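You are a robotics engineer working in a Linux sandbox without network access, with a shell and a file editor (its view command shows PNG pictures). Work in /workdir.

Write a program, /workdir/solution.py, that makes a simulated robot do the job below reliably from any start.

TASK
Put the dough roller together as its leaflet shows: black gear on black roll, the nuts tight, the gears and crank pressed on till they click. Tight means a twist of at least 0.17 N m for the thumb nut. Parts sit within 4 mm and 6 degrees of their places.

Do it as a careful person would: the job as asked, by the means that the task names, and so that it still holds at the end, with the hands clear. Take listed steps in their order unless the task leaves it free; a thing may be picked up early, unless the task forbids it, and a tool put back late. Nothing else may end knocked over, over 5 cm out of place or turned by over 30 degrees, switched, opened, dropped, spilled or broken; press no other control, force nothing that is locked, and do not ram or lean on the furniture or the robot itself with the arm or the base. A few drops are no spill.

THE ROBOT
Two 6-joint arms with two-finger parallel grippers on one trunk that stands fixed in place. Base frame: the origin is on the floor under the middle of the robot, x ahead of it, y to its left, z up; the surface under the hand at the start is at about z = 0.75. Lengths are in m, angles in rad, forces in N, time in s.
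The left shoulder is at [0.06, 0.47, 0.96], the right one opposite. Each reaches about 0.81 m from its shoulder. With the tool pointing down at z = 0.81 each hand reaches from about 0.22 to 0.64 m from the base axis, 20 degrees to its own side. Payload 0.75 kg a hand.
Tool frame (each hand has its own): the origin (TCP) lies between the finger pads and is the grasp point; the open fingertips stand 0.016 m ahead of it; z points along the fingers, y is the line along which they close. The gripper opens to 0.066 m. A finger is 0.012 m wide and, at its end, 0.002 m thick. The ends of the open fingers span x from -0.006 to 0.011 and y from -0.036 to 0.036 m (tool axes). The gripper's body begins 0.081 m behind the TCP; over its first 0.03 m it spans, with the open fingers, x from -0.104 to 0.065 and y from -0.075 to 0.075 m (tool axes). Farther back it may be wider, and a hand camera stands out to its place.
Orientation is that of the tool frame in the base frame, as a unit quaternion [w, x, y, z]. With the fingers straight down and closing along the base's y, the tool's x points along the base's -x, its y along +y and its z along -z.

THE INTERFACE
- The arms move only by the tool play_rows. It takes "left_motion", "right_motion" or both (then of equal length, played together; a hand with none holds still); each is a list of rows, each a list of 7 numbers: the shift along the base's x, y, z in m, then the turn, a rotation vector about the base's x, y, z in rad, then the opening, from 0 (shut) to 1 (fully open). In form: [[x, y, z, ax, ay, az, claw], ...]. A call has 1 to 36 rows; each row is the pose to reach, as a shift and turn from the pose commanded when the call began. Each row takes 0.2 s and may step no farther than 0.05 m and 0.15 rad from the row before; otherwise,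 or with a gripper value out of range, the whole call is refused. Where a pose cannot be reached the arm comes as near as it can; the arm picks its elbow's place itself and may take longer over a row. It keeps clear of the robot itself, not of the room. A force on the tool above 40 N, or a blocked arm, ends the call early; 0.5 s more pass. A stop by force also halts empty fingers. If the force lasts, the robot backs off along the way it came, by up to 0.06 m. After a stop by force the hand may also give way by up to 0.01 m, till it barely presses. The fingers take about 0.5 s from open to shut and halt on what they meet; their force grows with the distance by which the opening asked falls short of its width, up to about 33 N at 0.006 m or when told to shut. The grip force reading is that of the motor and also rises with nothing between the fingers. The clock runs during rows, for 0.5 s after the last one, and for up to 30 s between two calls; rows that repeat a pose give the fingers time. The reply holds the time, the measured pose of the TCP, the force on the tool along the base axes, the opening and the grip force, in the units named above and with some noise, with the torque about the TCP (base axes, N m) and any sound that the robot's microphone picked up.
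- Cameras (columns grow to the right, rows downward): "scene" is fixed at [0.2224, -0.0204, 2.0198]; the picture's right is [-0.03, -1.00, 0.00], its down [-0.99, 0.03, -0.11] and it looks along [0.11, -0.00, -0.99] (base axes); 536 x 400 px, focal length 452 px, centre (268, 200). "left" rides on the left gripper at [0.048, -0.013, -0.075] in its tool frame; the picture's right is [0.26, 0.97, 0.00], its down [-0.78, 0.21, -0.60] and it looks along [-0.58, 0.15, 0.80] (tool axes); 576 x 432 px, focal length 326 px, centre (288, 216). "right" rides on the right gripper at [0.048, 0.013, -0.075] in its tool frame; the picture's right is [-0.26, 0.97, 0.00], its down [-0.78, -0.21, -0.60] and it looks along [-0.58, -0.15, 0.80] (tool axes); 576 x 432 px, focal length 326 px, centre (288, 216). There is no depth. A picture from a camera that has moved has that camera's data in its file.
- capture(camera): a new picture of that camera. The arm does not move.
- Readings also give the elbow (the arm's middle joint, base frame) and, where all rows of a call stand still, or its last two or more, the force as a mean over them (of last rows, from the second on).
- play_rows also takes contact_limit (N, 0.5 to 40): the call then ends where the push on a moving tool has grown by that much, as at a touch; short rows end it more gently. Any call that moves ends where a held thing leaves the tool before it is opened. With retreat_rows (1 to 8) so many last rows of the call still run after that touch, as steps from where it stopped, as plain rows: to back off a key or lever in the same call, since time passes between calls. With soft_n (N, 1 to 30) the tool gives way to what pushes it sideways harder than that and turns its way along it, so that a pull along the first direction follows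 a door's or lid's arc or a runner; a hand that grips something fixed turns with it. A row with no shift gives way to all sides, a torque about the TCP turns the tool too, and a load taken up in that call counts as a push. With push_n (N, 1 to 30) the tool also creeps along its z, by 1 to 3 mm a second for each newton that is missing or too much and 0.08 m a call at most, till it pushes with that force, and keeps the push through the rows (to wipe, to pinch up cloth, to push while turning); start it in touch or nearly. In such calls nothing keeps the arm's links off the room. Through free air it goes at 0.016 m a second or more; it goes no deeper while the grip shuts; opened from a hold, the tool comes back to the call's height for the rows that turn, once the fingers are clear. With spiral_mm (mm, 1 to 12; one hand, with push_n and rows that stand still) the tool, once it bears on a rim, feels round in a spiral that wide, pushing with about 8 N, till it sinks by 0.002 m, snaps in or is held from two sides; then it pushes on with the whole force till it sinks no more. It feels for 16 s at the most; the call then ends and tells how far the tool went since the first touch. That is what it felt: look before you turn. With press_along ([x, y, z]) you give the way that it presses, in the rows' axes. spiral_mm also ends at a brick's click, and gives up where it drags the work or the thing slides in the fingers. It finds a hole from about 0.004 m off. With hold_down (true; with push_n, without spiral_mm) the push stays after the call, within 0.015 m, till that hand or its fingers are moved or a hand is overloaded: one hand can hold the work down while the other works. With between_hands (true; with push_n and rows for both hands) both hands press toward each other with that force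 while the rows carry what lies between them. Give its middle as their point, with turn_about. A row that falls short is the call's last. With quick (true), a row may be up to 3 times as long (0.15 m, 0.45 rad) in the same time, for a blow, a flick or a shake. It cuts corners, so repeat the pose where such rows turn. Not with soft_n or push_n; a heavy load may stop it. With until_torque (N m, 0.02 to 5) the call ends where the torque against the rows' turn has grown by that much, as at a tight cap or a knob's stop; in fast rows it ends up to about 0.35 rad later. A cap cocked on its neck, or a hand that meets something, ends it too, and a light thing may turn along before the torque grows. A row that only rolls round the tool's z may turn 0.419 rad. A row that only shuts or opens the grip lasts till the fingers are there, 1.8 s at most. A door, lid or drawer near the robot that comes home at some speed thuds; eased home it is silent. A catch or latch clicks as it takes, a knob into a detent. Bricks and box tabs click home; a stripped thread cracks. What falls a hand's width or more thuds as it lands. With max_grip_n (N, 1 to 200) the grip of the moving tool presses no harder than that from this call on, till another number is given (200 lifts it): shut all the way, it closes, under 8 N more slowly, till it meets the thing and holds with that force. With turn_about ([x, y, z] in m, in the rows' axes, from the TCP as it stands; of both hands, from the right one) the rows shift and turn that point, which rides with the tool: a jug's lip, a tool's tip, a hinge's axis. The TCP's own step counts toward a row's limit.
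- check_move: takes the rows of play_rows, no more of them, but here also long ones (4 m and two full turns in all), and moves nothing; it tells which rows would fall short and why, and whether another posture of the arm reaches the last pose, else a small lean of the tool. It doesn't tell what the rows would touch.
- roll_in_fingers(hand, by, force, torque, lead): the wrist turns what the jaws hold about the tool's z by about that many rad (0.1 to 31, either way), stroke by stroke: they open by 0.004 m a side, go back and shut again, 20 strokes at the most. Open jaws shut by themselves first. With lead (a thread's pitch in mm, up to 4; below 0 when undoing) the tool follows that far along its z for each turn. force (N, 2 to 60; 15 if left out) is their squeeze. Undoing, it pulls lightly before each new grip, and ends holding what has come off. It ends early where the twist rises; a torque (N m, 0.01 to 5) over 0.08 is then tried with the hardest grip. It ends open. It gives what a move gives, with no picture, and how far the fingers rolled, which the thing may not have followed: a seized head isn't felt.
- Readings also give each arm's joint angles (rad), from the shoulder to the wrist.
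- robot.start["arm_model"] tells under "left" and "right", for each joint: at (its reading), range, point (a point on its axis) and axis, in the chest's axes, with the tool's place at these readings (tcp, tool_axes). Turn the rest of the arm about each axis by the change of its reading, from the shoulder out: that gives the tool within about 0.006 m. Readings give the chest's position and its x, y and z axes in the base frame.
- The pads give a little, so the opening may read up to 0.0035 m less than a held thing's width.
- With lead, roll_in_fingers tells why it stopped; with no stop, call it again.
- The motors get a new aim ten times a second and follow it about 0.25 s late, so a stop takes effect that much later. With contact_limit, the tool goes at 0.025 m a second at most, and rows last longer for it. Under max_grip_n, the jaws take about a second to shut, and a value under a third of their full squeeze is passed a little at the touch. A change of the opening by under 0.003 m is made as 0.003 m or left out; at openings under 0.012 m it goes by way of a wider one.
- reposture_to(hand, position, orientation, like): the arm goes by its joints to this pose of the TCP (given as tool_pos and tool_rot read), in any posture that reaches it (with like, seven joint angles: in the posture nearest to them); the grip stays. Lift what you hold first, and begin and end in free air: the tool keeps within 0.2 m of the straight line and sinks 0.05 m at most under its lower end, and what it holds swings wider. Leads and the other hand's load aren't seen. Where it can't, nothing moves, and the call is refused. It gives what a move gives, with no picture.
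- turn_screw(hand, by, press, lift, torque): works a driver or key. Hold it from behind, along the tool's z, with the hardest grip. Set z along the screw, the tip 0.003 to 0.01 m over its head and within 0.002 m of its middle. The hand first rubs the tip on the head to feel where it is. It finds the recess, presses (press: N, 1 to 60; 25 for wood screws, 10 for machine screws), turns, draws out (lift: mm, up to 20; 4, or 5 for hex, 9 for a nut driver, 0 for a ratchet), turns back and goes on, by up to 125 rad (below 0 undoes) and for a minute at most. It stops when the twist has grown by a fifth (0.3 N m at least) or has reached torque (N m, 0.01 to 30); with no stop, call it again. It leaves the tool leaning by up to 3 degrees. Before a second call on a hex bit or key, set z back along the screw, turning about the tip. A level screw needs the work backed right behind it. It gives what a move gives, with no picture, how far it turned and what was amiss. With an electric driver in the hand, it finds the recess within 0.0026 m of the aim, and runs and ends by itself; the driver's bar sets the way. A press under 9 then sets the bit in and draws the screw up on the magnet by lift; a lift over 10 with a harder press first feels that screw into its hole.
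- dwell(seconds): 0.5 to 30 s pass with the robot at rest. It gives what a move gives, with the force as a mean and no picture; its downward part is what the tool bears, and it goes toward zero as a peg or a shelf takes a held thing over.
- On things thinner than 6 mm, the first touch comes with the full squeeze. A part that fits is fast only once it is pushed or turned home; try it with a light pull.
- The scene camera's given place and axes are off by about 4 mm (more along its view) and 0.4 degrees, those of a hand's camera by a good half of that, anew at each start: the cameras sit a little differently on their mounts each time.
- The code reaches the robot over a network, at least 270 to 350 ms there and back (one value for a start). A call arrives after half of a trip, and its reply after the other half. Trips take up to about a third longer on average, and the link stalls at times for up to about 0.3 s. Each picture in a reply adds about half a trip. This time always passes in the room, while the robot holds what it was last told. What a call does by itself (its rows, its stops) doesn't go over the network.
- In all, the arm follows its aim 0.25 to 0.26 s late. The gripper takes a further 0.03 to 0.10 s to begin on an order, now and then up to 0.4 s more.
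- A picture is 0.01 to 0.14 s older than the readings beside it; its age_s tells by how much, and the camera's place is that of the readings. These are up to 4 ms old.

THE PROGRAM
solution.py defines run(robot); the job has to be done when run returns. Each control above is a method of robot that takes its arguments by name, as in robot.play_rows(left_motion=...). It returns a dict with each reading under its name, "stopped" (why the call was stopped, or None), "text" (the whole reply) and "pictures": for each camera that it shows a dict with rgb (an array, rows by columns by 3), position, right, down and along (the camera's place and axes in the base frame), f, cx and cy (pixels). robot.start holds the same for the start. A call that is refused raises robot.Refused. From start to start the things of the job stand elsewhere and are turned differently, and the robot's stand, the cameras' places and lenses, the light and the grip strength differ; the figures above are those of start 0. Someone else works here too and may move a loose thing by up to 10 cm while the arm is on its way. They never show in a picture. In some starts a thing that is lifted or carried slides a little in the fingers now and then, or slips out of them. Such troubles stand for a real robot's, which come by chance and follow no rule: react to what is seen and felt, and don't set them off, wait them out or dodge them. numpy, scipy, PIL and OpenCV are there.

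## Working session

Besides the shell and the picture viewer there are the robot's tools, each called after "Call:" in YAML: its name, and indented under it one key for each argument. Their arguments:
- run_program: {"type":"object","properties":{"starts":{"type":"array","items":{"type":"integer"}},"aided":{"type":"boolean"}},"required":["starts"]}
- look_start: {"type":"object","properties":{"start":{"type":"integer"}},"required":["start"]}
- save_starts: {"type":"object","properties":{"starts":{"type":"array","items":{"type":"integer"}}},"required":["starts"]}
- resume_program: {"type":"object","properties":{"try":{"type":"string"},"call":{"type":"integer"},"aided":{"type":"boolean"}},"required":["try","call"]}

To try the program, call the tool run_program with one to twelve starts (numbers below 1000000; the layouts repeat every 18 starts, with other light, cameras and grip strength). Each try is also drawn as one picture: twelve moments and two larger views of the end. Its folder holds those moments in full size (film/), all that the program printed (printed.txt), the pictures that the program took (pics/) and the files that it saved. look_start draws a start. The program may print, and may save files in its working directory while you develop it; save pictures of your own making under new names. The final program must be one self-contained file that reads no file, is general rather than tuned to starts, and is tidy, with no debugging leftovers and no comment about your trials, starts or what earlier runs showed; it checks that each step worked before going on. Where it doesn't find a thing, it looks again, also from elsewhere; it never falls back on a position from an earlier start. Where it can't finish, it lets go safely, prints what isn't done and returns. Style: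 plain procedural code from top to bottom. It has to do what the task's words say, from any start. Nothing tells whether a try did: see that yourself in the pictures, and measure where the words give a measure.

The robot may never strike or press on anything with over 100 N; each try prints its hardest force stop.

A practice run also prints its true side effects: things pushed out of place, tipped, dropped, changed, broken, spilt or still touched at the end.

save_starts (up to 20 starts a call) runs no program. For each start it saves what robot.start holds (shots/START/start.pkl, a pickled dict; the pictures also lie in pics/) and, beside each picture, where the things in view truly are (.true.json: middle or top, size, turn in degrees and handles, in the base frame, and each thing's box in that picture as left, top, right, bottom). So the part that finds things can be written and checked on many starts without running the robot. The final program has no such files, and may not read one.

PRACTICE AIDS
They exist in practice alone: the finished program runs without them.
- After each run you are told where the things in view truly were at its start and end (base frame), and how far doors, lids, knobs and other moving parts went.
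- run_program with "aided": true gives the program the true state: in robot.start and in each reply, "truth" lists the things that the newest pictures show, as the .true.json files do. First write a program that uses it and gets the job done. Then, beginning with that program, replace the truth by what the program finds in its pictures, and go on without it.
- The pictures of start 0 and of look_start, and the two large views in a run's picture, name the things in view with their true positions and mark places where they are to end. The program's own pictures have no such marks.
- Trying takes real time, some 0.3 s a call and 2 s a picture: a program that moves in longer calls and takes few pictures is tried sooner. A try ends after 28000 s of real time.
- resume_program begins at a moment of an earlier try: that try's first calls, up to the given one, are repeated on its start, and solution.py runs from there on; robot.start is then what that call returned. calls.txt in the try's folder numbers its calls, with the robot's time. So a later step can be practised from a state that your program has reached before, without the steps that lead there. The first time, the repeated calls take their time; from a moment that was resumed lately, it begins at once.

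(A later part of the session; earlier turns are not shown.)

```bash
cd /workdir && cat src/80_fitting.py
```

```text
# ---------------------------------------------------------------- putting parts into their seats

NUT_TWIST = 0.3
WRIST_END = 2.7


def move_frame(T):
    """The frame has been shifted, and with it all that is mounted on it."""
    frame = things_named('frame')[0]
    shift = lying_at(T[:3, 3], np.arctan2(T[1, 0], T[0, 0])) @ inv(lying_at(frame['T'][:3, 3], np.arctan2(frame['T'][1, 0], frame['T'][0, 0])))
    for thing in [frame] + [step['thing'] for step in STEPS if step['thing']]:
        thing['T'] = shift @ thing['T']


def fit_frame(views, others=()):
    """The frame in some views: where it is believed to be or, if that fits clearly better, shifted."""
    frame = things_named('frame')[0]
    fits = [fit(views, frame['shape'], frame['T'], belief([spread, spread, 0.0003, 0.001, 0.001, 5 * spread]), reaches, all_but(frame) + list(others), 2)
            for spread, reaches in ((0.001, (10, 7, 5, 3, 2)), (0.008, (26, 18, 12, 8, 5, 3, 2)))]
    steady, moved = (found['edges'] @ found['counts'] / (found['counts'].sum() + 20) for found in fits)
    found = fits[int(moved > steady + 0.03)]
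    note('  frame', round(steady, 2), round(moved, 2), found['counts'], difference(found['seen'][-1], frame['T']) * [1000, 1000, 1000, 57, 57, 57])  #dev
    snap('frame', views, frame['shape'], found['seen'], all_but(frame))  #dev
    if max(steady, moved) < 0.22 and found['counts'].sum() > 200:
        frame['lost'] = True
        raise Setback('the frame is not where it was')
    if moved > max(steady + 0.1, 0.55) and found['counts'].sum() > 200 and mismatch(frame['shape'], fits[1]['T'], frame['T']) > 0.008:
        note('FRAME MOVED')  #dev
        move_frame(fits[1]['T'])
    return found


def frame_seen(view):
    """The frame's pose as this view shows it, which takes the arm's remaining error out."""
    found = fit_frame([view])
    return found['seen'][0] if found['edges'][0] > 0.25 and found['counts'][0] > 30 else frame_pose()


def anchor(views, others=()):
    """Sets the cameras' poses right by the frame in their pictures."""
    found = fit_frame(views, others)
    for view, seen, edges, count in zip(views, found['seen'], found['edges'], found['counts']):
        if edges > 0.25 and count > 30:
            view['T'] = frame_pose() @ inv(seen) @ view['T']


def second_look(arm):
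    """One camera tells badly how the held part lies. The other hand's looks from two sides, and the part's pose is corrected."""
    thing, helper, tool = arm['held'], other_arm(arm), tool_of(arm)
    shape, blinded, pad = thing['shape'], is_blinded(arm), apply(tool, (0, 0, 0.01))
    fingers = [solid + EY * arm['width'] / 2 for solid in KINDS['finger']['solids']]
    gripper = dict(shape=make_shape(mirrored(fingers, 1) + [box(*(corners.T.ravel() / MM)) for corners in BODY], 20), T=tool)
    others, thing['T'] = all_but(thing) + [gripper], tool @ thing['in hand']
    views = close_views(helper, marks_of(thing), 2 + blinded, others, [] if blinded else [dict(T=tool @ arm['mount'])])
    park(helper)
    view = look(arm['hand'])
    see_held(arm, view)
    thing['in doubt'] = False
    if not views:
        return
    anchor(views, [gripper])
    own = thing['T'] if blinded else frame_pose() @ inv(frame_seen(view)) @ thing['T']

    def fitted(T, reaches):
        return judge(views, shape, fit(views, shape, T, belief([0.004] * 3 + [0.03] * 3), reaches, others, 0.5), others)
    found = max([fitted(own, reaches) for reaches in ((6, 4, 3, 2), (14, 10, 7, 5, 3, 2))], key=quality_of)
    changes = [np.r_[0, 0, 0, angle * tool[:3, 1]] for angle in (0.12, -0.12, 0.25, -0.25, 0.4, -0.4, 0.55, -0.55)]
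    changes += [np.r_[tool[:3, [0, 2]] @ slide, 0, 0, 0] for slide in circle(0.006, sides=6)]
    slid = max([fitted(nudged(own, change, pad), (14, 10, 7, 5, 3, 2)) for change in changes], key=quality_of)
    note('  second look', round(found['quality'], 2), round(slid['quality'], 2), found['counts'], found['edges'], *[difference(inv(frame_pose()) @ aligned(shape, f['T'], own), inv(frame_pose()) @ own) * [1000, 1000, 1000, 57, 57, 57] for f in (found, slid)], truth_error(shape, found['T']))  #dev
    found = slid if slid['quality'] > found['quality'] + 0.04 + min(12 * mismatch(shape, slid['T'], found['T']), 0.1) else found
    snap('second', views, shape, found['seen'], others)  #dev
    if found['quality'] > 0.3 and found['counts'].sum() > max(25, 20 * (mismatch(shape, found['T'], own) / MM - 2)):
        change = inv(own) @ aligned(shape, found['T'], own)
        thing.update({'in hand': thing['in hand'] @ change, 'correction': thing['correction'] @ change})


def leading_point(shape, T, way):
    """The middle of the side of a part that goes in first."""
    corners = apply(T, shape['corners'])
    return T[:3, 3] + way * np.max((corners - T[:3, 3]) @ way)


def left_to_go(arm, T, way):
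    return (T[:3, 3] - (tool_of(arm) @ arm['held']['in hand'])[:3, 3]) @ way


def seat_seen(arm, place, step):
    """Looks at the held part and the frame. Returns the pose of the seat (place, in the frame's axes) and the way in."""
    view = look(arm['hand'])
    see_held(arm, view)
    frame = frame_pose() if is_blinded(arm) else frame_seen(view)
    return frame @ place, frame[:3, :3] @ step['way']


def hover(arm, place, step, height, within=0.4 * MM):
    """Lines the held part up with its seat, at a height before it. While its pose is in doubt it keeps a little farther off,
    and the other hand looks at it."""
    thing = arm['held']
    for _ in range(5):
        T, way = seat_seen(arm, place, step)
        aloft = shifted(T, -way * (height + 0.005 * thing['in doubt']))
        tool = tool_for(arm, aloft)
        far = miss(arm, tool)
        if far > 0.003:
            glide(arm, tool, 0.006)
        if thing['in doubt']:
            second_look(arm)
            check_hold(arm, place)
            continue
        line_up(arm, tool, leading_point(thing['shape'], aloft, way), way, min(thing['shape']['radius'], 0.05), within)
        if far < 15 * within:
            break
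    return T, way


def check_hold(arm, place):
    """Makes sure that the hand will have room at the seat, with the part as it now lies in the fingers."""
    if hand_room(tool_for(arm, frame_pose() @ place)[None], arm['held']['grasp']['opening'], obstacles())[0] < -0.0015:
        raise Setback(f"the {arm['held']['shape']['name']} has turned too far in the fingers")


def come_before(arm, hold, place, step):
    """Carries the held part to where it is still clear of the frame, and lines it up there."""
    T, way, cloud = frame_pose() @ place, frame_pose()[:3, :3] @ step['way'], obstacles()
    check_hold(arm, place)
    height = step['entry'] + 0.013
    q = nearest_posture(arm, tool_for(arm, shifted(T, -way * height)), hold['q'])
    while clearance(arm, q, arm['width'], cloud)[0] < 0.009 and height < step['entry'] + 0.05:
        if not np.any(np.abs(postures(arm, tool_for(arm, shifted(T, -way * (height + 0.005))))[0] - q).max(1) < 0.5):
            break
        height += 0.005
        q = nearest_posture(arm, tool_for(arm, shifted(T, -way * height)), q)
    travel(arm, q)
    if height > step['entry'] + 0.014:
        hover(arm, place, step, height, 0.8 * MM)


def rub(arm, T, way, radius):
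    """Takes the held part round its way in, in a small loop made with the light joints, while it bears gently along the way."""
    shape, along = arm['held']['shape'], np.outer(way, way)
    centre = nearest_posture(arm, tool_for(arm, shifted(T, -way * left_to_go(arm, T, way))), arm['q'])
    point = leading_point(shape, tool_of(arm) @ arm['held']['in hand'], way)
    J, outward = jacobian(arm, centre, point), unit(np.cross(way, point - arm['shoulder']))
    weights = np.block([[np.eye(3), 0 * along], [0 * along, min(shape['radius'], 0.05) * (0.35 * np.eye(3) + 0.65 * along)]])
    angles = np.linspace(0, 2 * np.pi, 17)[:, None]
    ring = np.cos(angles) * outward + np.sin(angles) * np.cross(way, outward)
    loop = np.c_[radius * ring, np.sin(3 * angles) * way * min(0.4 * radius / shape['radius'], 0.03)]
    A = weights @ J
    qs = centre + np.linalg.solve(A.T @ A + np.diag([1e-5, 10, 2e-3, 1e-5, 1e-5, 1e-5]), A.T @ weights @ loop.T).T
    ways = np.clip(np.diff(np.vstack([centre, qs]), axis=0) / 0.0006, -1, 1) * (1, 0, 1, 1, 1, 1)
    ways[0, 2] = 0
    aims = resting_aim(arm, qs) + 0.9 * ways * friction_band(arm, centre) + GIVE * ((4 * way + 0.6 * np.cross(way, ring)) @ J[:3])
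    play({arm['hand']: np.vstack([aims, resting_aim(arm, qs[-1]) + GIVE * (4 * way @ J[:3])])})


def feel_in(arm, T, way, end, enough):
    """Slides the held part on till it is so far from its seat (end), in short steps that keep any touch gentle.
    Where it is held up farther out than is enough, it is rubbed round the spot till it slips in."""
    radii, lead, left, rubbed_at = [], 0, left_to_go(arm, T, way), np.inf
    log = []  #dev
    while left > end and not has_lost(arm):
        stride = np.clip(left - end + 0.001, 0.0025, 0.0035)
        follow(arm, straight(arm, tool_for(arm, shifted(T, -way * (left - stride - lead))), 0.0018), hold=1)
        gone = left - left_to_go(arm, T, way)
        lead = np.clip(lead + 0.5 * (stride - gone), -0.002, 0.002)
        log.append(where(arm, T, way))  #dev
        if gone < 0.35 * stride:
            if left < rubbed_at - 0.004:
                radii, rubbed_at = [0.003, 0.0022, 0.0013], left
            if left - gone < enough or not radii:
                break
            rub(arm, T, way, radii.pop())
            lead /= 2
            log.append('R' + where(arm, T, way))  #dev
        left = left_to_go(arm, T, way)
    note('  feel', ' '.join(log))  #dev


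def enter(arm, place, step, entry, end, enough):
    """Puts the held part in from a height (entry) and looks whether it has come far enough. Returns the seat's pose and the way in."""
    across = np.eye(3)[np.abs(step['way']) < 0.5]
    for attempt, offset in enumerate(np.vstack([np.zeros((3, 2)), circle(0.002, sides=4)]) @ across):
        arm['held']['in doubt'] |= is_blinded(arm) or attempt in (1, 2, 5)
        T, way = hover(arm, shifted(place, offset), step, entry + 0.003)
        feel_in(arm, T, way, end, enough)
        seen, way = seat_seen(arm, place, step)
        note('  entry', step['name'], attempt, round(left_to_go(arm, T, way) * 1000, 1), 'seen', where(arm, seen, way), 'of', enough * 1000)  #dev
        seen = shifted(seen, way * ((T - seen)[:3, 3] @ way) / 2)
        aside = norm(np.cross((seen - tool_of(arm) @ arm['held']['in hand'])[:3, 3], way))
        if left_to_go(arm, seen, way) < enough + min(attempt + 1, 3) * 0.5 * MM and aside < 0.0045 + 0.05 * entry:
            return seen, way
        glide(arm, shifted(tool_of(arm), -way * max(entry + 0.004 - left_to_go(arm, seen, way), 0.005)), 0.005)
    raise Setback(f"the {step['name']} does not go in")


def start_in(arm, place, step, started):
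    """Brings the held part as far as it goes without force. The cover passes the nuts and the gears a little aside."""
    name, entry = step['name'], 0.008 if started else step['entry']
    if started and name in FASTENED:
        return seat_seen(arm, place, step)
    if name in PRESSED:
        return enter(arm, place, step, entry, entry - 0.009, entry - 0.006)
    if name == 'nut':
        return enter(arm, place, step, entry, 0.003, 0.009)
    if name == 'cover':
        return enter(arm, shifted(place, 0.0025 * EX), step, entry, 0.0105, 0.0125)
    return enter(arm, place, step, entry, -0.004, 0.003)


def lower_cover(arm, T, way):
    """Leans the cover's outer wall on the boss that guides it and slides it down."""
    T = shifted(T, -0.004 * T[:3, 0])
    glide(arm, tool_for(arm, shifted(T, -way * 0.0105)))
    feel_in(arm, T, way, -0.004, 0.003)
    return True


def bed_in(arm, T, way):
    """Rubs the tray on the base, so that it drops between the ridges that hold it."""
    rub(arm, T, way, 0.0025)
    note('  bedded', where(arm, T, way))  #dev
    return True


def press_on(arm, T, way):
    """Presses a gear or the crank along its shaft till it snaps home. The joints are aimed so that the push is straight."""
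    SOUNDS.clear()
    force, left = 0, left_to_go(arm, T, way)
    for _ in range(40):
        stride = 0.008 if left > 0.012 else 0.003
        aims = aims_along(arm, straight(arm, tool_for(arm, shifted(T, -way * (left - stride))), 0.002))[0]
        play({arm['hand']: aims + GIVE * (way @ jacobian(arm, arm['q'], T[:3, 3] - way * left)[:3]) * force})
        gone, left = left - left_to_go(arm, T, way), left_to_go(arm, T, way)
        note('  press', force, 'left', round(left * 1000, 1), felt(arm), difference(tool_of(arm), tool_for(arm, shifted(T, -way * left))) * [1000, 1000, 1000, 57, 57, 57])  #dev
        if any('snap' in sound or 'click' in sound for sound in SOUNDS):
            return True
        if force > 42 or left < -0.012 or has_lost(arm):
            break
        force = force + 4 if gone < 0.4 * stride else max(force - 2 * (gone > stride), 0)
    return False


def tighten(arm):
    """Turns on in small steps with the full grip. Returns whether the twist rose to what a tight nut takes."""
    set_fingers(arm, 0, max_grip_n=200)
    twists = [0]
    for turned in range(16):
        reply = spin(arm, 0.06 if twists[-1] < 0.18 else 0.03)
        twists.append(-np.array(reply[arm['hand'] + '_torque']) @ tool_of(arm)[:3, 2])
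        note('   twist', round(twists[-1], 2), round(arm['q'][5], 3))  #dev
        if twists[-1] > NUT_TWIST or (turned > 3 and twists[-1] < 0.11):
            break
    return max(twists) > NUT_TWIST - 0.05


def over_stud(arm, T, way):
    """The tool's pose for turning a nut, rolled as it now is. The fingertips stay above the bar's rib."""
    R = tool_of(arm)[:3, :3]
    return pose(T[:3, 3] - way * (0.0095 + TIP), turn(np.cross(R[:, 2], way)) @ R)


def open_round_nut(arm, T, way):
    set_fingers(arm, 0.0315, max_grip_n=200)
    if miss(arm, over_stud(arm, T, way)) > 0.0018:
        glide(arm, over_stud(arm, T, way), 0.004, 0.0015)


def screw_on(arm, T, way):
    """Runs a nut down its stud with strokes of the wrist, the last ones slowly, and tightens it."""
    if not is_along_stud(arm['held']['grasp']):
        return False
    turned = 0
    for _ in range(14):
        set_fingers(arm, 0, max_grip_n=15)
        if arm['width'] < 0.019:
            break
        before = arm['q'][5] * arm['side']
        stopped = spin(arm, max(WRIST_END - 0.6 - before, 0.01), 0.17 if turned > 29.5 else 0.41, until_torque=0.12)['stopped']
        turned += arm['q'][5] * arm['side'] - before
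        note('  stroke', round(turned, 1), bool(stopped), in_frame(arm), felt(arm))  #dev
        if stopped and norm(np.cross((T - tool_of(arm))[:3, 3], way)) > 0.003:
            open_round_nut(arm, T, way)
        if (stopped or turned > 36 or arm['held'].get('started')) and tighten(arm):
            return True
        open_round_nut(arm, T, way)
        spin(arm, -WRIST_END - arm['q'][5] * arm['side'])
    return False


def drive_home(arm, T, way, name):
    """Finishes what was started. Returns whether it felt right; the part stays where it is in any case."""
    finish = press_on if name in PRESSED else {'nut': screw_on, 'cover': lower_cover, 'tray': bed_in}.get(name)
    try:
        return not finish or finish(arm, T, way)
    except TROUBLES:
        note('SETBACK in finishing', trouble())  #dev
        return False


def is_seated(step, offset):
    """Whether a part is in its place. The rolls have some end play, which the gears and the crank share; the tray has play too,
    but must lie flat. A nut's lean can't be told, and the crank turns freely."""
    name = step['name']
    play = 0.003 * (name in PRESSED or 'roll' in name)
    shift = offset[:3] - np.clip(offset[0], -play, play) * EX
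    if name == 'tray':
        return norm(shift[:2]) < 0.0042 and abs(shift[2]) < 0.002 and norm(offset[3:5]) < 0.02 and abs(offset[5]) < 0.075
    return norm(shift[:2]) < 0.003 and abs(shift[2]) < 0.0028 and (name == 'nut' or norm(offset[3 + (name == 'crank'):]) < 0.075)


def check_seat(arm, thing, step):
    """Measures how a part sits in the frame. Returns its offset from its place (a shift and a turn in the frame's axes),
    or None if it is not clearly seen there. A poor fit is held against all other ways in which the part might lie."""
    shape, others, views = thing['shape'], all_but(thing), [look(arm['hand'])]
    home = aligned(shape, frame_pose() @ step['T'], thing['T'])
    clear = 0.33 if step['name'] == 'nut' else max(0.48 - 0.05 * step['checks'], 0.33)
    step['checks'] += 1

    def fitted(T, spreads, reaches):
        prior = belief(spreads, frame_pose()[:3, :3])
        return judge(views, shape, fit(views, shape, T, prior, reaches, others, 0.5), others)
    for count in (1, 2):
        views += close_views(arm, marks_of(thing), count, others, views)
        anchor(views)
        free = max([fitted(T, [0.004] * 3 + [0.08] * 3, (12, 8, 6, 4, 3, 2)) for T in (home, thing['T'])], key=quality_of)
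        slid = shifted(home, np.clip(free['T'][:3, 3] - home[:3, 3], -0.004, 0.004) * (1, 1, 0))
        seated = max([fitted(T, [0.002, 0.002, 0.0005, 0.005, 0.005, 0.02], (5, 4, 3, 2)) for T in (home, slid)], key=quality_of)
        found = free if free['quality'] > seated['quality'] + 0.04 else seated
        if found['quality'] < 0.56 and step['name'] != 'nut':
            otherwise = examine(views, shape, apply(home, shape['middle']), 0.008 + 0.3 * shape['radius'], others)
            note('  otherwise', round(otherwise['quality'], 2), otherwise['quality'] and truth_error(shape, otherwise['T']))  #dev
            found = otherwise if otherwise['quality'] > found['quality'] + 0.08 else found
        T = aligned(shape, found['T'], home)
        offset = difference(inv(frame_pose()) @ T, inv(frame_pose()) @ home)
        note('  seat', round(seated['quality'], 2), round(free['quality'], 2), found['counts'], offset * [1000, 1000, 1000, 57, 57, 57], 'truth', truth_seat(step))  #dev
        snap('seat', views[-count - 1:], shape, [T] * (count + 1), others)  #dev
        if found['quality'] > clear + 0.07 and is_seated(step, offset):
            break
    if found['quality'] < clear:
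        return None
    thing.update(T=T, views=views)
    return offset
```

```bash
cd /workdir && cat src/75_handling.py
```

```text
# ---------------------------------------------------------------- picking up and putting down

def sight(thing):
    """Looks once more at a part that the hand is about to take. Returns its pose as this hand sees it from here."""
    shape, views, others = thing['shape'], thing['views'], all_but(thing)
    if thing.get('started') and shape['name'] == 'tray':
        return frame_seen(views[-1]) @ inv(frame_pose()) @ thing['T']
    lean = 0.004 if lies_flat(shape, thing['T']) else 0.05
    found = fit(views, shape, thing['T'], belief([0.004] * 3 + [lean, lean, 0.1]), (10, 7, 5, 3, 2), others, 1.8)
    last = judge(views[-1:], shape, dict(counts=found['counts'][-1:], edges=found['edges'][-1:], seen=found['seen'][-1:]), others)
    note('  sight', round(last['quality'], 2), found['counts'][-1], difference(found['seen'][-1], thing['T'])[:3] * 1000)  #dev
    snap('sight', views[-1:], shape, found['seen'][-1:])  #dev
    if last['quality'] < 0.3 or mismatch(shape, found['seen'][-1], thing['T']) > 0.012:
        raise Setback(f"the {shape['name']} is not where it was")
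    return aligned(shape, found['seen'][-1], thing['T'])


def grip(arm, grasp):
    """Shuts the fingers and checks that they have met something as wide as the grasp."""
    set_fingers(arm, 0, 2)
    note('  grip', round(arm['width'] * 1000, 1), 'of', round(grasp['width'] * 1000, 1))  #dev
    return np.clip(grasp['width'] - 0.005, 0.3 * grasp['width'], 0.78 * grasp['width']) < arm['width'] < grasp['width'] + 0.004


def let_go(arm, opening):
    """Eases the arm, opens the fingers and draws the hand back."""
    thing, arm['held'] = arm['held'], None
    if thing:
        thing.update(T=tool_of(arm) @ thing['in hand'], state='loose', views=[])
    play({arm['hand']: aims_along(arm, arm['q'], 0)[0]})
    set_fingers(arm, opening, 2)
    tools = np.array([backed(tool_of(arm), share * STAND_OFF) for share in (1, 0.7, 0.4, 0.2)])
    rooms = np.where(np.isfinite(postures(arm, tools)).any((1, 2)), hand_room(tools, opening, obstacles()), -1)
    glide(arm, tools[np.minimum(rooms, 0.003).argmax()], 0.008)


def approach(thing, hold):
    """Brings the open hand round a part, steered by its camera. Returns the part's pose as the hand last saw it."""
    arm, grasp, shape = hold['arm'], hold['grasp'], thing['shape']
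    on_part, T = inv(thing['T']) @ hold['tool'], thing['T']
    park(other_arm(arm))
    arm['claw'] = grasp['opening'] / OPEN
    travel(arm, straight(arm, backed(hold['tool'], STAND_OFF), 0.02, hold['q'])[-1])
    near = 0.004 + min(0.02, np.max(TIP - apply(inv(on_part), shape['corners'])[:, 2]))
    for distance in (near + 0.004, near):
        thing['views'] = thing['views'][-3:] + [look(arm['hand'])]
        T = sight(thing)
        tool = T @ on_part
        if distance > near:
            glide(arm, backed(tool, distance))
        else:
            line_up(arm, backed(tool, distance), tool[:3, 3], tool[:3, 2], 0.02, max(0.0005, (grasp['opening'] - grasp['width']) / 12))
    low = room_gap(apply(hold['tool'], hand_points(grasp['opening'])[:8])).min() < 0.0012
    glide(arm, shifted(tool, -0.004 * EZ * low), 0.005, None if low else 0.0012)
    for _ in range(2):
        if low and tool_of(arm)[2, 3] > tool[2, 3] + 0.0025:
            note('  lower', difference(tool_of(arm), tool)[:3] * 1000)  #dev
            follow(arm, straight(arm, shifted(tool, -0.004 * EZ), 0.003), 0.3, force=-1.5 * EZ)
    note('  at grasp', difference(tool_of(arm), tool)[:3] * 1000, 'low' * int(low))  #dev
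    return T


def centred(tool, T, grasp):
    """The part's pose in tool axes once the shutting fingers have squared it between them."""
    in_hand = inv(tool) @ T
    planned = inv(grasp['tools'][0])
    point, axis = apply(in_hand, grasp['point']), in_hand[:3, :3] @ planned[1, :3]
    return nudged(in_hand, np.r_[-point[1] * EY, np.cross(axis, EY)], point)


def has_lost(arm):
    return arm['width'] < max(arm['held']['gripped'] - 0.0045, 0.4 * arm['held']['gripped'])


def check_grip(arm):
    """Notices if the fingers have lost what they held."""
    thing = arm['held']
    if thing and has_lost(arm):
        T = tool_of(arm) @ thing['in hand']
        corners = apply(T, thing['shape']['corners'])
        thing.update(state='loose', started=False, views=[], T=shifted(T, -EZ * (corners[:, 2] - floor_under(corners)).min()))
        thing.pop('way', None)
        thing['grasp']['cost'] += 1
        arm['held'] = None
        raise Setback(f"the {thing['shape']['name']} has slipped out of the fingers")


def is_blinded(arm):
    """A held tray or chute fills the picture of the hand's camera with bare metal."""
    return arm['held']['shape']['name'] in ('tray', 'chute')


def see_held(arm, view):
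    """Finds the held part's pose in the fingers. It is taken to lie as it was gripped unless the picture clearly says otherwise;
    the bigger the change, the clearer it has to be, and a big one leaves the pose in doubt."""
    check_grip(arm)
    thing, tool = arm['held'], tool_pose(arm, view['joints'][arm['hand']])
    if is_blinded(arm):
        thing['T'] = tool @ thing['in hand']
        return
    shape, expected, pad = thing['shape'], tool @ thing['as gripped'], apply(tool, (0, 0, 0.01))
    L, others = lever(expected[:3, 3], pad), all_but(thing)

    def fitted(slide, spin, spreads, reaches):
        guess = nudged(expected, np.r_[tool[:3, [0, 2]] @ slide, spin * tool[:3, 1]], pad)
        return judge([view], shape, fit([view], shape, guess, L.T @ belief(spreads, tool[:3, :3]) @ L, reaches, others, 0.05), others)

    def merit(slid):
        return slid['quality'] - min(8 * mismatch(shape, slid['T'], found['T']), 0.12)
    found = fitted((0, 0), 0, [0.001, 0.0003, 0.001, 0.005, 0.006, 0.005], (9, 6, 4, 3, 2))
    poor = int(found['quality'] < 0.9 * thing.get('held quality', 0.62))
    fits = [fitted((0, 0), spin, [0.002, 0.0004, 0.002, 0.04, 0.06, 0.03], (16, 11, 7, 4, 3, 2)) for spin in [0] + [0.1, -0.1, 0.25, -0.25] * poor]
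    fits += [fitted(slide, 0, [0.003, 0.0004, 0.003, 0.01, 0.02, 0.01], (14, 10, 7, 4, 3, 2)) for slide in list(circle(0.006, sides=6)) * poor]
    slid = max(fits, key=merit)
    note('  held', round(found['quality'], 2), round(slid['quality'], 2), found['counts'], len(fits), *[difference(inv(tool) @ aligned(shape, f['T'], expected), thing['as gripped']) * [1000, 1000, 1000, 57, 57, 57] for f in (found, slid)], round(arm['width'] * 1000, 1))  #dev
    if merit(slid) > max(found['quality'] + 0.03, 0.27):
        if mismatch(shape, slid['T'], found['T']) > 0.003:
            thing.update({'correction': np.eye(4), 'in doubt': True})
            note('  SLID', round(mismatch(shape, slid['T'], found['T']) * 1000, 1))  #dev
        found = slid
        thing['as gripped'] = inv(tool) @ aligned(shape, slid['T'], expected)
    snap('held', [view], shape, found['seen'], others)  #dev
    if found['quality'] > 0.25:
        thing['in hand'] = inv(tool) @ aligned(shape, found['T'], expected) @ thing['correction']
        thing['held quality'] = max(found['quality'], thing.get('held quality', 0.62) - 0.03)
    thing['T'] = tool @ thing['in hand']


def pick(thing, hold):
    arm, grasp = hold['arm'], hold['grasp']
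    twin = inv(thing['T']) @ hold['T']
    T = approach(thing, hold) @ twin
    tool = tool_of(arm)
    if not grip(arm, grasp):
        grasp['cost'] += 0.5
        let_go(arm, grasp['opening'])
        raise Setback(f"the fingers missed the {thing['shape']['name']}")
    thing.pop('held quality', None)
    thing.update({'state': 'held', 'gripped': arm['width'], 'grasp': grasp, 'correction': np.eye(4), 'in doubt': False})
    thing.setdefault('first place', hold['T'])
    thing['in hand'] = thing['as gripped'] = centred(tool, T, grasp)
    arm['held'] = thing
    glide(arm, shifted(tool_of(arm), -way_out(thing)), 0.006)
    thing.pop('way', None)
    see_held(arm, look(arm['hand']))


def tool_for(arm, T):
    return T @ inv(arm['held']['in hand'])


def carry_to(arm, T, like):
    """Carries the held part through free air to a pose and looks at it there."""
    travel(arm, nearest_posture(arm, tool_for(arm, T), like))
    view = look(arm['hand'])
    see_held(arm, view)
    return view


def set_down(arm, hold):
    """Stands the held part on the table."""
    thing = arm['held']
    thing.pop('way', None)
    carry_to(arm, shifted(hold['T'], 0.035 * EZ), hold['q'])
    glide(arm, tool_for(arm, shifted(hold['T'], 0.004 * EZ)), 0.008)
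    for depth in (0.003, 0.006):
        goal = tool_for(arm, shifted(hold['T'], -depth * EZ))
        follow(arm, straight(arm, goal, 0.002))
        note('  down', depth, difference(tool_of(arm), goal)[:3] * 1000)  #dev
        if tool_of(arm)[2, 3] - goal[2, 3] > 0.002:
            break
    let_go(arm, thing['grasp']['opening'])
    thing['T'] = settled(thing['shape'], thing['T'])


def put_down(arm):
    """Frees the hand: stands the part on a free spot, puts a roll back on its rack or, failing all else, lays the part down as it hangs."""
    thing, cloud, h = arm['held'], obstacles(), HANDS.index(arm['hand'])
    shape = thing['shape']
    grasps = [dict(thing['grasp'], tools=twins_of(shape) @ inv(thing['in hand']))]
    hanging = unit(np.vstack([-EZ, np.c_[circle(0.6, sides=4), -np.ones(4)]]) @ thing['in hand'][:3, :3])
    for ups in (None, shape['rests'], hanging):
        on_rack = 'roll' in shape['name'] and ups is None
        where = site(thing['first place'], -0.045 * EZ, grasps) if on_rack else staging(shape, grasps, cloud, ups=ups)
        for _ in range(3):
            hold = None
            while not hold and where['least'][:, h].min(initial=np.inf) < np.inf:
                hold = settle(where, where['least'][:, h, 0].argmin(), h, 0, grasps, cloud)
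            if not hold:
                break
            try:
                return set_down(arm, hold)
            except Setback:
                note('  not put down', trouble())  #dev
                if not arm['held']:
                    return
                where['least'][norm(where['places'][:, :3, 3] - hold['T'][:3, 3]) < 0.03] = np.inf
```

```bash
cd /workdir && cat src/70_grasps.py src/72_planning.py
```

```text
# ---------------------------------------------------------------- how the parts are held and where they go

def pinch(point, axis, width, bites=(7,), cost=0.0, slack=6, pad=2.5, towards=None, spins=range(0, 360, 15), firm=True):
    """Two facing spots on a part, in mm. bites: how far the fingertips may reach past them; slack: the room beside each open finger;
    spins: by how many degrees about the axis the fingers may point away from the direction towards; firm: fit for mounting."""
    axis = unit(axis)
    z = np.cross(EX if abs(axis[0]) < 0.9 else EY, axis) if towards is None else towards
    return dict(point=np.array(point) * MM, axis=axis, width=width * MM, bites=np.array(bites) * MM, cost=cost, pad=pad * MM, firm=firm,
                opening=np.clip(width + 2 * slack, 13, 66) * MM, turns=np.c_[np.cross(axis, z), axis, z] @ turns(1, np.radians(spins)))


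def across_x(degrees):
    return np.array([0, np.cos(np.radians(degrees)), np.sin(np.radians(degrees))])


ROLL_PINCHES = [pinch((x, 0, 0), EY, 30, (7, 4), abs(x) / 12, 4) for x in (3, -12, 18)]
GEAR_PINCHES = [pinch((20.3, 0, 0), EY, 20.7, (5, 3), 0, 4), pinch((6, 0, 0), EY, 34, (6,), 1.5, 4), pinch((12.1, 0, 0), EX, 24.2, (7,), 2)]
PINCHES = {
    'frame': [pinch((x, y, 82), EY, 24.8, (8,)) for x in (-70.1, 70.1) for y in (-42.6, 42.6)] + [pinch((x, 0, 58), EX, 15.8, (8,), 0.3) for x in (-70.1, 70.1)],
    'tray': [pinch((x, 60.5, 12), across_x(-5), 4.2, (7, 4), abs(x) / 30, 5) for x in (0, -12, 12, -28, 28)]
            + [pinch((45.5, y, 12), across_x(-5)[[1, 0, 2]], 4.2, (7, 4), abs(y) / 30, 5) for y in (0, -30, 30)],
    'block': [pinch((0, 0, 18), EX, 23, (9, 5)), pinch((0, 22, 9), EX, 23, (6,), 1.2), pinch((0, 0, 13), EZ, 26, (7,), 0.5), pinch((0, 25, 13), EZ, 26, (7,), 1.2)]
             + [pinch((x, 0, 22), EY, 59.2, (4, 2), 1.2) for x in (0, 2)],
    'drive roll': ROLL_PINCHES,
    'idler roll': ROLL_PINCHES,
    'bar': [pinch((0, 0, 15), EX, 12, (4.8, 2.5)), pinch((0, 0, 16), EY, 40, (5, 3), 0.5), pinch((3, 0, 18), EY, 40, (5, 3), 0.7), pinch((0, 0, 10), EZ, 20, (5,), 0.8), pinch((0, 32, 4), EX, 16, (3,), 1.5)],
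    'nut': [pinch((0, 0, 11), EY, 24, (7, 4), 0, 5, 0), pinch((0, 0, 8.5), EZ, 17, (6,), 0.8)],
    'white gear': GEAR_PINCHES,
    'black gear': GEAR_PINCHES,
    'cover': [pinch((1, 0, 108), EY, 11.4, (8, 4), 0.6), pinch((1, 0, 108), EX, 20, (8, 4))]
             + [pinch((-7, y, z), EY, 2.5, (6,), 1.5) for y in (-37.75, 37.75) for z in (4, 50)] + [pinch((0, y, 60), EX, 31.4, (8,), 1.5) for y in (-36, 36)]
             + [pinch((14, y, 55), EY, width, (6,), 1.2, 3) for y, width in ((-31.15, 15.7), (15.4, 47.2))],
    'crank': [pinch((15.5, 0, 0), across_x(a), 19.8, (6, 4), 0, 5) for a in range(0, 180, 15)]
             + [pinch((x, 0, -52), across_x(a), 19.2, (6,), 1.5, 5) for a in range(0, 180, 45) for x in (22, 42)] + [pinch((7.25, 0, -26), EX, 4.5, (4,), 1.5)],
    'guard': [pinch((x, 12, 54), EY, 27.9, (9,), abs(x) / 40) for x in (0, -30, 30)] + [pinch((x, 0, 36), EY, 3.8, (8,), 1) for x in (-42, 42)]
             + [pinch((x, 15, 54), EZ, 4, (5, 2), 0.5 + abs(x) / 60, 4) for x in (0, -44, 44)]
             + [pinch((x, y, z), across_x(a), width, (0, -1.2), cost + abs(x) / 30 + abs(spin) / 6, 4, 2.5, across_x(a - 90), [spin], spin == 0)
                for x in (0, -20, 20) for spin in (-15, 0, 15) for y, z, a, width, cost in ((7.35, 27.65, 78, 58, 1.5), (11.5, 27.4, 70, 60.8, 1))]
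             + [pinch((x, 11.5, 27.4), across_x(70), 60.8, (bite,), 3.5 + abs(x) / 30, 4, 2.5, across_x(-20), (spin, -spin), False)
                for x in (0, -20, 20, -35, 35) for spin, bite in ((28, -2.5), (39, -3.5), (50, -5))]
             + [pinch((x, 18.3, 54), EZ, 4, (0,), 3, 4, 3.2, EY, (38, -38), False) for x in (49.3, -49.3)],
    'chute': [pinch((x, y, 54.2 + 0.522 * (y + 25.2)), EX, 2.5, (4.5, 2.5), abs(y) / 40) for x in (-51.45, 51.45) for y in (-15, 3, 21)]
             + [pinch((x, 0, 12), EY, 3.6, (7,), 1 + abs(x) / 60) for x in (0, -45, 45)]
             + [pinch((0, y, 44.2 + 0.522 * (y + 25.2)), across_x(117.6), 2.7, (7,), 0.5) for y in (-17, 23)]}


def twins_of(shape):
    """The turns that leave a shape looking the same."""
    if shape['round_about'] is not None:
        return poses(np.zeros(3), turns(int(shape['round_about'].argmax()), np.radians(np.arange(0, 360, 15))))
    return poses(np.zeros(3), turns(2, np.radians([0, 180] if shape['twofold'] else [0])))


def grasps_of(shape):
    """All grasps in which the gripper fits round a shape; 'tools' holds the tool's pose in the shape's axes for each twin."""
    if 'grasps' not in shape:
        shape['grasps'], points, known = [], np.vstack([shape['edge'], shape['skin'][::2]]), set()
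        for spot in PINCHES[shape['name']]:
            for R in np.vstack([spot['turns'], spot['turns'] * (-1, -1, 1)]):
                for rank, bite in enumerate(spot['bites']):
                    tools = twins_of(shape) @ pose(spot['point'] - R @ (spot['pad'], 0, TIP - bite), R)
                    keys = {tuple(np.round(tool.ravel() * 2000 + 0.123)) for tool in tools}
                    if not keys & known:
                        known |= keys
                        held = apply(inv(tools[0]), points)
                        if hand_gap(held, spot['width']).min() > -0.0007 and hand_gap(np.vstack([held, held[::3] + 0.015 * EZ]), spot['opening']).min() > 0.0012:
                            shape['grasps'].append(dict(spot, tools=tools, cost=spot['cost'] + 0.3 * rank))
    return shape['grasps']


def seat(name, place, entry, way=-EZ):
    """A part's place in the frame's axes, the way it goes in and how far before its place it first meets something (mm)."""
    return dict(name=name, T=pose(np.array(place) * MM), entry=entry * MM, way=way, thing=None, done=False, checks=0)


STEPS = ([seat('tray', (0, 0, 11.5), 77)] + [seat('block', (x, 0, 66), 26) for x in (-70.1, 70.1)]
         + [seat('idler roll', (0, 15.5, 84), 20), seat('drive roll', (0, -15.5, 84), 20)] + [seat('bar', (x, 0, 92), 22) for x in (-70.1, 70.1)]
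         + [seat('nut', (x, y, 100), 14) for x, y in ((70.1, 44.1), (-70.1, -44.1), (-70.1, 44.1), (70.1, -44.1))]
         + [seat('black gear', (87, 15.5, 84), 22.5, -EX), seat('white gear', (87, -15.5, 84), 50.5, -EX), seat('cover', (98.6, 0, 11.5), 106),
            seat('crank', (117, -15.5, 84), 20.5, -EX), seat('guard', (0, -46.1, 60.5), 27.5), seat('chute', (0, 46.1, 60.5), 27.5)])
PRESSED = ('black gear', 'white gear', 'crank')
FASTENED = PRESSED + ('nut',)


def frame_pose():
    return things_named('frame')[0]['T']


# ---------------------------------------------------------------- planning who carries a part, and by way of where

HANDS = ('left', 'right')
STAND_OFF = 0.045
HOP_COST = 3.0
STANDS = {'drive roll': (), 'idler roll': (), 'white gear': (EX, -EX, EZ), 'black gear': (EX, -EX, EZ), 'block': (EZ, EX, EY), 'nut': (EZ, EX),
          'bar': (EZ, EX), 'cover': (EZ, EX, -EX), 'guard': KINDS['guard']['rests'][:1], 'chute': KINDS['chute']['rests'][:2]}
# An overturned part is set down askew, with one of these directions up, and falls from there into a pose in which it stands.
TOPPLES = {'guard': unit([(0.35, -0.25, 0.9), (-0.35, -0.25, 0.9), (0, -0.87, -0.5)]), 'bar': unit([(0.77, 0, -0.64)])}


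def backed(tool, distance):
    return shifted(tool, -distance * tool[:3, 2])


def posture_cost(q):
    """Postures are poor with the elbow stretched, the wrist straight or a joint near its end."""
    ends = np.minimum(q - LOW, HIGH - q)[..., 3:].min(-1)
    cost = (12 * np.maximum(0.9 - q[..., 2], 0) ** 2 + 10 * np.maximum(0.6 - np.abs(q[..., 4]), 0) ** 2 + 20 * np.maximum(0.35 - ends, 0) ** 2
            + 100 * np.maximum(q[..., 1] - HIGH[1] + 0.12, 0) ** 2 + 0.3 * (np.abs(q[..., 3]) > 1.9))
    return np.where((q[..., 2] > 0.45) & (np.abs(q[..., 4]) > 0.22) & (ends > 0.1), cost, np.inf)


def lean_cost(tools, way):
    return 0.8 * (1 - tools[..., :3, 2] @ unit(way))


def stance(arm, tool, grasp, way, cloud, stand_off=STAND_OFF, caution=1):
    """The cost and posture of holding a part that comes or leaves along the way, with room for the open hand to come and go."""
    tools = np.array([tool, backed(tool, stand_off / 3), backed(tool, stand_off), shifted(tool, -way / 2), shifted(tool, -way)])
    gap = hand_room(tools[:1], grasp['opening'], cloud, 0.006)[0]
    if gap < 0.0008:
        return np.inf, None
    qs = postures(arm, tools)
    costs = np.where(np.abs(qs - qs[0]).max((0, 2)) < 0.8, posture_cost(qs[0]), np.inf)
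    costs[~((qs[..., 2] > 0.38) & (qs[..., 4] * np.sign(qs[0, :, 4]) > 0.15)).all(0)] = np.inf
    for k in np.argsort(costs):
        if costs[k] < np.inf and arm_room(arm, qs[:, k], True).min() > 0.008:
            gap = min(gap, hand_room(tools[1:3], grasp['opening'], cloud, 0.006).min(), hand_room(tools[[0, 3, 4]], grasp['width'], cloud, 0.006).min())
            if gap > 0.0008:
                return lean_cost(tool, way) + caution * (costs[k] + 0.08 * max(5 - gap / MM, 0) ** 2), qs[0, k]
    return np.inf, None


def site(places, way, grasps, extra=0.0, caution=1):
    """Some poses of a part, with a first, hopeful cost for each hand, grasp and twin. With caution, awkward holds cost more."""
    places, tools = np.reshape(places, (-1, 4, 4)), np.array([grasp['tools'] for grasp in grasps])
    costs = np.full((len(places), 2) + tools.shape[:2], np.inf, np.float32)
    corners = np.c_[hand_points(0.013)[[0, 1, 2, 3, 4, 5, 6, 7] + list(range(48, 84))], np.ones(44)]
    for k, T in enumerate(places):
        placed = T @ tools
        fits = (placed[..., 2, :] @ corners.T).min(-1) > TABLE_Z - 0.003
        for h, hand in enumerate(HANDS):
            near = fits & (norm(placed[..., :3, :] @ (0, 0, -0.2, 1) - ARMS[hand]['shoulder']) < 0.603)
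            if near.any():
                costs[k, h][near] = caution * posture_cost(postures(ARMS[hand], placed[near])).min(1) + lean_cost(placed[near], way)
    extra = np.zeros(len(places)) + extra
    costs += extra[:, None, None, None]
    return dict(places=places, way=way, extra=extra, costs=costs, least=costs.min(3), known={}, stand_off=STAND_OFF, caution=caution, surcharge=0)


def free_spots(radius, cloud, keep_out):
    """Flat, free spots for a thing of this size: some near each arm and some that both may reach. Also how tight each is."""
    cells = MAP[::3, ::3].reshape(-1, 3).astype(float)
    ring = cells[:, None] + np.c_[circle(radius + 0.004, sides=8), np.zeros(8)]
    floors = floor_under(ring)
    cells[:, 2] = floors[:, 0]
    freedom = np.minimum(cKDTree(np.vstack([cloud, keep_out])[:, :2]).query(cells[:, :2])[0] - radius, room_gap(cells + 0.1 * EZ) - radius)
    good = (np.ptp(floors, axis=1) == 0) & (cells[:, 2] < BOARD_Z + 0.001) & on_table(cells, radius + 0.012) & (freedom > 0.006)
    good &= room_gap(ring + 0.02 * EZ).min(1) > 0.004
    cells, tightness = cells[good], np.maximum(1 - freedom[good] / 0.05, 0)
    left, right = (norm(cells - ARMS[hand]['shoulder'] * (1, 1, 0) - cells * EZ) for hand in HANDS)
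    chosen = []
    for distance, count in ((np.abs(left - 0.45), 3), (np.abs(right - 0.45), 3), (np.maximum(left, right), 4), (left + right + np.maximum(left - 0.57, 0) * 3, 2),
                            (left + right + np.maximum(right - 0.57, 0) * 3, 2)):
        merits = -distance - 0.08 * tightness ** 2
        for _ in range(count if len(cells) else 0):
            for k in chosen:
                merits[norm(cells - cells[k]) < 0.05] = -np.inf
            chosen += [merits.argmax()] * int(merits.max() > -np.inf)
    return cells[chosen], tightness[chosen]


def staging(shape, grasps, cloud, keep_out=np.zeros((0, 3)), ups=None):
    """Poses in which a part may be put down for a while: those in which it stands firmly, or with the given directions up."""
    places, extra = [], []
    for up in STANDS.get(shape['name'], shape['rests']) if ups is None else ups:
        corners = (shape['corners'] - shape['middle']) @ upright_turn(up).T
        turning = shape['round_about'] is None or abs(up @ shape['round_about']) < 0.9
        yaws = turns(2, np.radians(np.arange(0, 180 if shape['twofold'] and up[2] > 0.9 else 360, 30 if turning else 360)))
        for spot, tightness in zip(*free_spots(norm(corners[:, :2]).max(), cloud, keep_out)):
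            for R in yaws @ upright_turn(up):
                places.append(pose(spot - corners[:, 2].min() * EZ - R @ shape['middle'], R))
                extra.append(0.3 * tightness)
    return site(places, -0.04 * EZ, grasps, np.array(extra), 3)


def settle(where, k, h, g, grasps, cloud):
    """Checks the best twin of a hopeful entry in full. Returns the cost, the tool's pose and the posture once it has stood the check."""
    twin = where['costs'][k, h, g].argmin()
    if (k, h, g, twin) in where['known']:
        return where['known'][k, h, g, twin]
    tool = where['places'][k] @ grasps[g]['tools'][twin]
    cost, q = stance(ARMS[HANDS[h]], tool, grasps[g], where['way'], nearby(cloud, tool[None, :3, 3], 0.27), where['stand_off'], where['caution'])
    where['known'][k, h, g, twin] = dict(tool=tool, q=q, T=tool @ inv(grasps[g]['tools'][0]), arm=ARMS[HANDS[h]], grasp=grasps[g], place=k)
    where['costs'][k, h, g, twin] = cost + where['extra'][k]
    where['least'][k, h, g] = where['costs'][k, h, g].min()
    return None


def cheapest_way(start, between, goal, grasps, cloud):
    """The cheapest chain of holds from the start to the goal, through up to three places between. Returns its cost and its holds."""
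    own = np.array([grasp['cost'] for grasp in grasps], np.float32)
    for _ in range(3000):
        onward, resting = [goal['least'].min(0, initial=np.inf) + goal['surcharge'] + own], []
        for _ in range(3 if between and len(between['places']) else 0):
            resting.append((between['least'] + onward[-1]).min((1, 2)))
            onward.append((between['least'] + resting[-1][:, None, None]).min(0) + own + HOP_COST)
        totals = start['least'].min(0) + np.array(onward)
        hops, h, g = np.unravel_index(totals.argmin(), totals.shape)
        if totals.min() == np.inf:
            break
        entries = [(start, start['least'][:, h, g].argmin(), h, g)]
        for level in range(hops - 1, -1, -1):
            k = (between['least'][:, h, g] + resting[level]).argmin()
            entries.append((between, k, h, g))
            h, g = np.unravel_index((between['least'][k] + onward[level]).argmin(), onward[level].shape)
            entries.append((between, k, h, g))
        entries.append((goal, goal['least'][:, h, g].argmin(), h, g))
        holds = [settle(*entry, grasps, cloud) for entry in entries]
        if all(holds):
            return totals.min(), holds
    return np.inf, None


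def is_along_stud(grasp):
    return grasp['tools'][0][2, 2] < -0.99


def seat_site(thing, steps, grasps):
    """Some seats for one kind of part as a goal. The crank may go on turned about its shaft.
    A nut that is held askew can only be set on its stud, to be taken anew from above."""
    step, places = steps[0], frame_pose() @ np.array([step['T'] for step in steps])
    way = frame_pose()[:3, :3] @ step['way']
    if step['name'] == 'crank':
        angles = np.radians(np.arange(-120, 121, 15))
        return site(places @ poses(np.zeros(3), turns(0, angles)), way * (step['entry'] + 0.015), grasps, 0.5 * np.abs(angles))
    goal = site(places, way * (step['entry'] + 0.015), grasps)
    goal['surcharge'] = np.where([grasp['firm'] for grasp in grasps], 0, np.inf)
    if step['name'] == 'guard':
        goal['stand_off'] = 0.2 * STAND_OFF
    if step['name'] == 'nut':
        goal['surcharge'] = np.where([is_along_stud(grasp) for grasp in grasps], 0, np.inf if thing.get('started') else HOP_COST - 0.5)
    return goal


def plan(thing, steps, ignored=()):
    """The first carry toward one of some seats: the holds at its start and end, and the step if the end is that step's seat."""
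    grasps, cloud = grasps_of(thing['shape']), obstacles(thing, *ignored)
    start, goal = site(thing['T'], way_out(thing), grasps), seat_site(thing, steps, grasps)
    cost, holds = cheapest_way(start, None, goal, grasps, cloud)
    if cost > HOP_COST + 1.5 and not thing.get('started'):
        cost, holds = cheapest_way(start, staging(thing['shape'], grasps, cloud), goal, grasps, cloud)
    if not holds:
        return dict(cost=np.inf)
    return dict(cost=cost, start=holds[0], end=holds[1], step=steps[holds[1]['place'] % len(steps)] if len(holds) == 2 else None)


def way_out(thing):
    """The way along which a part came to where it is: back along it the part comes free. A started part is only eased."""
    way = thing.get('way', -0.045 * EZ)
    return unit(way) * (1e-4 if thing['shape']['name'] in FASTENED else 0.011) if thing.get('started') else way
```

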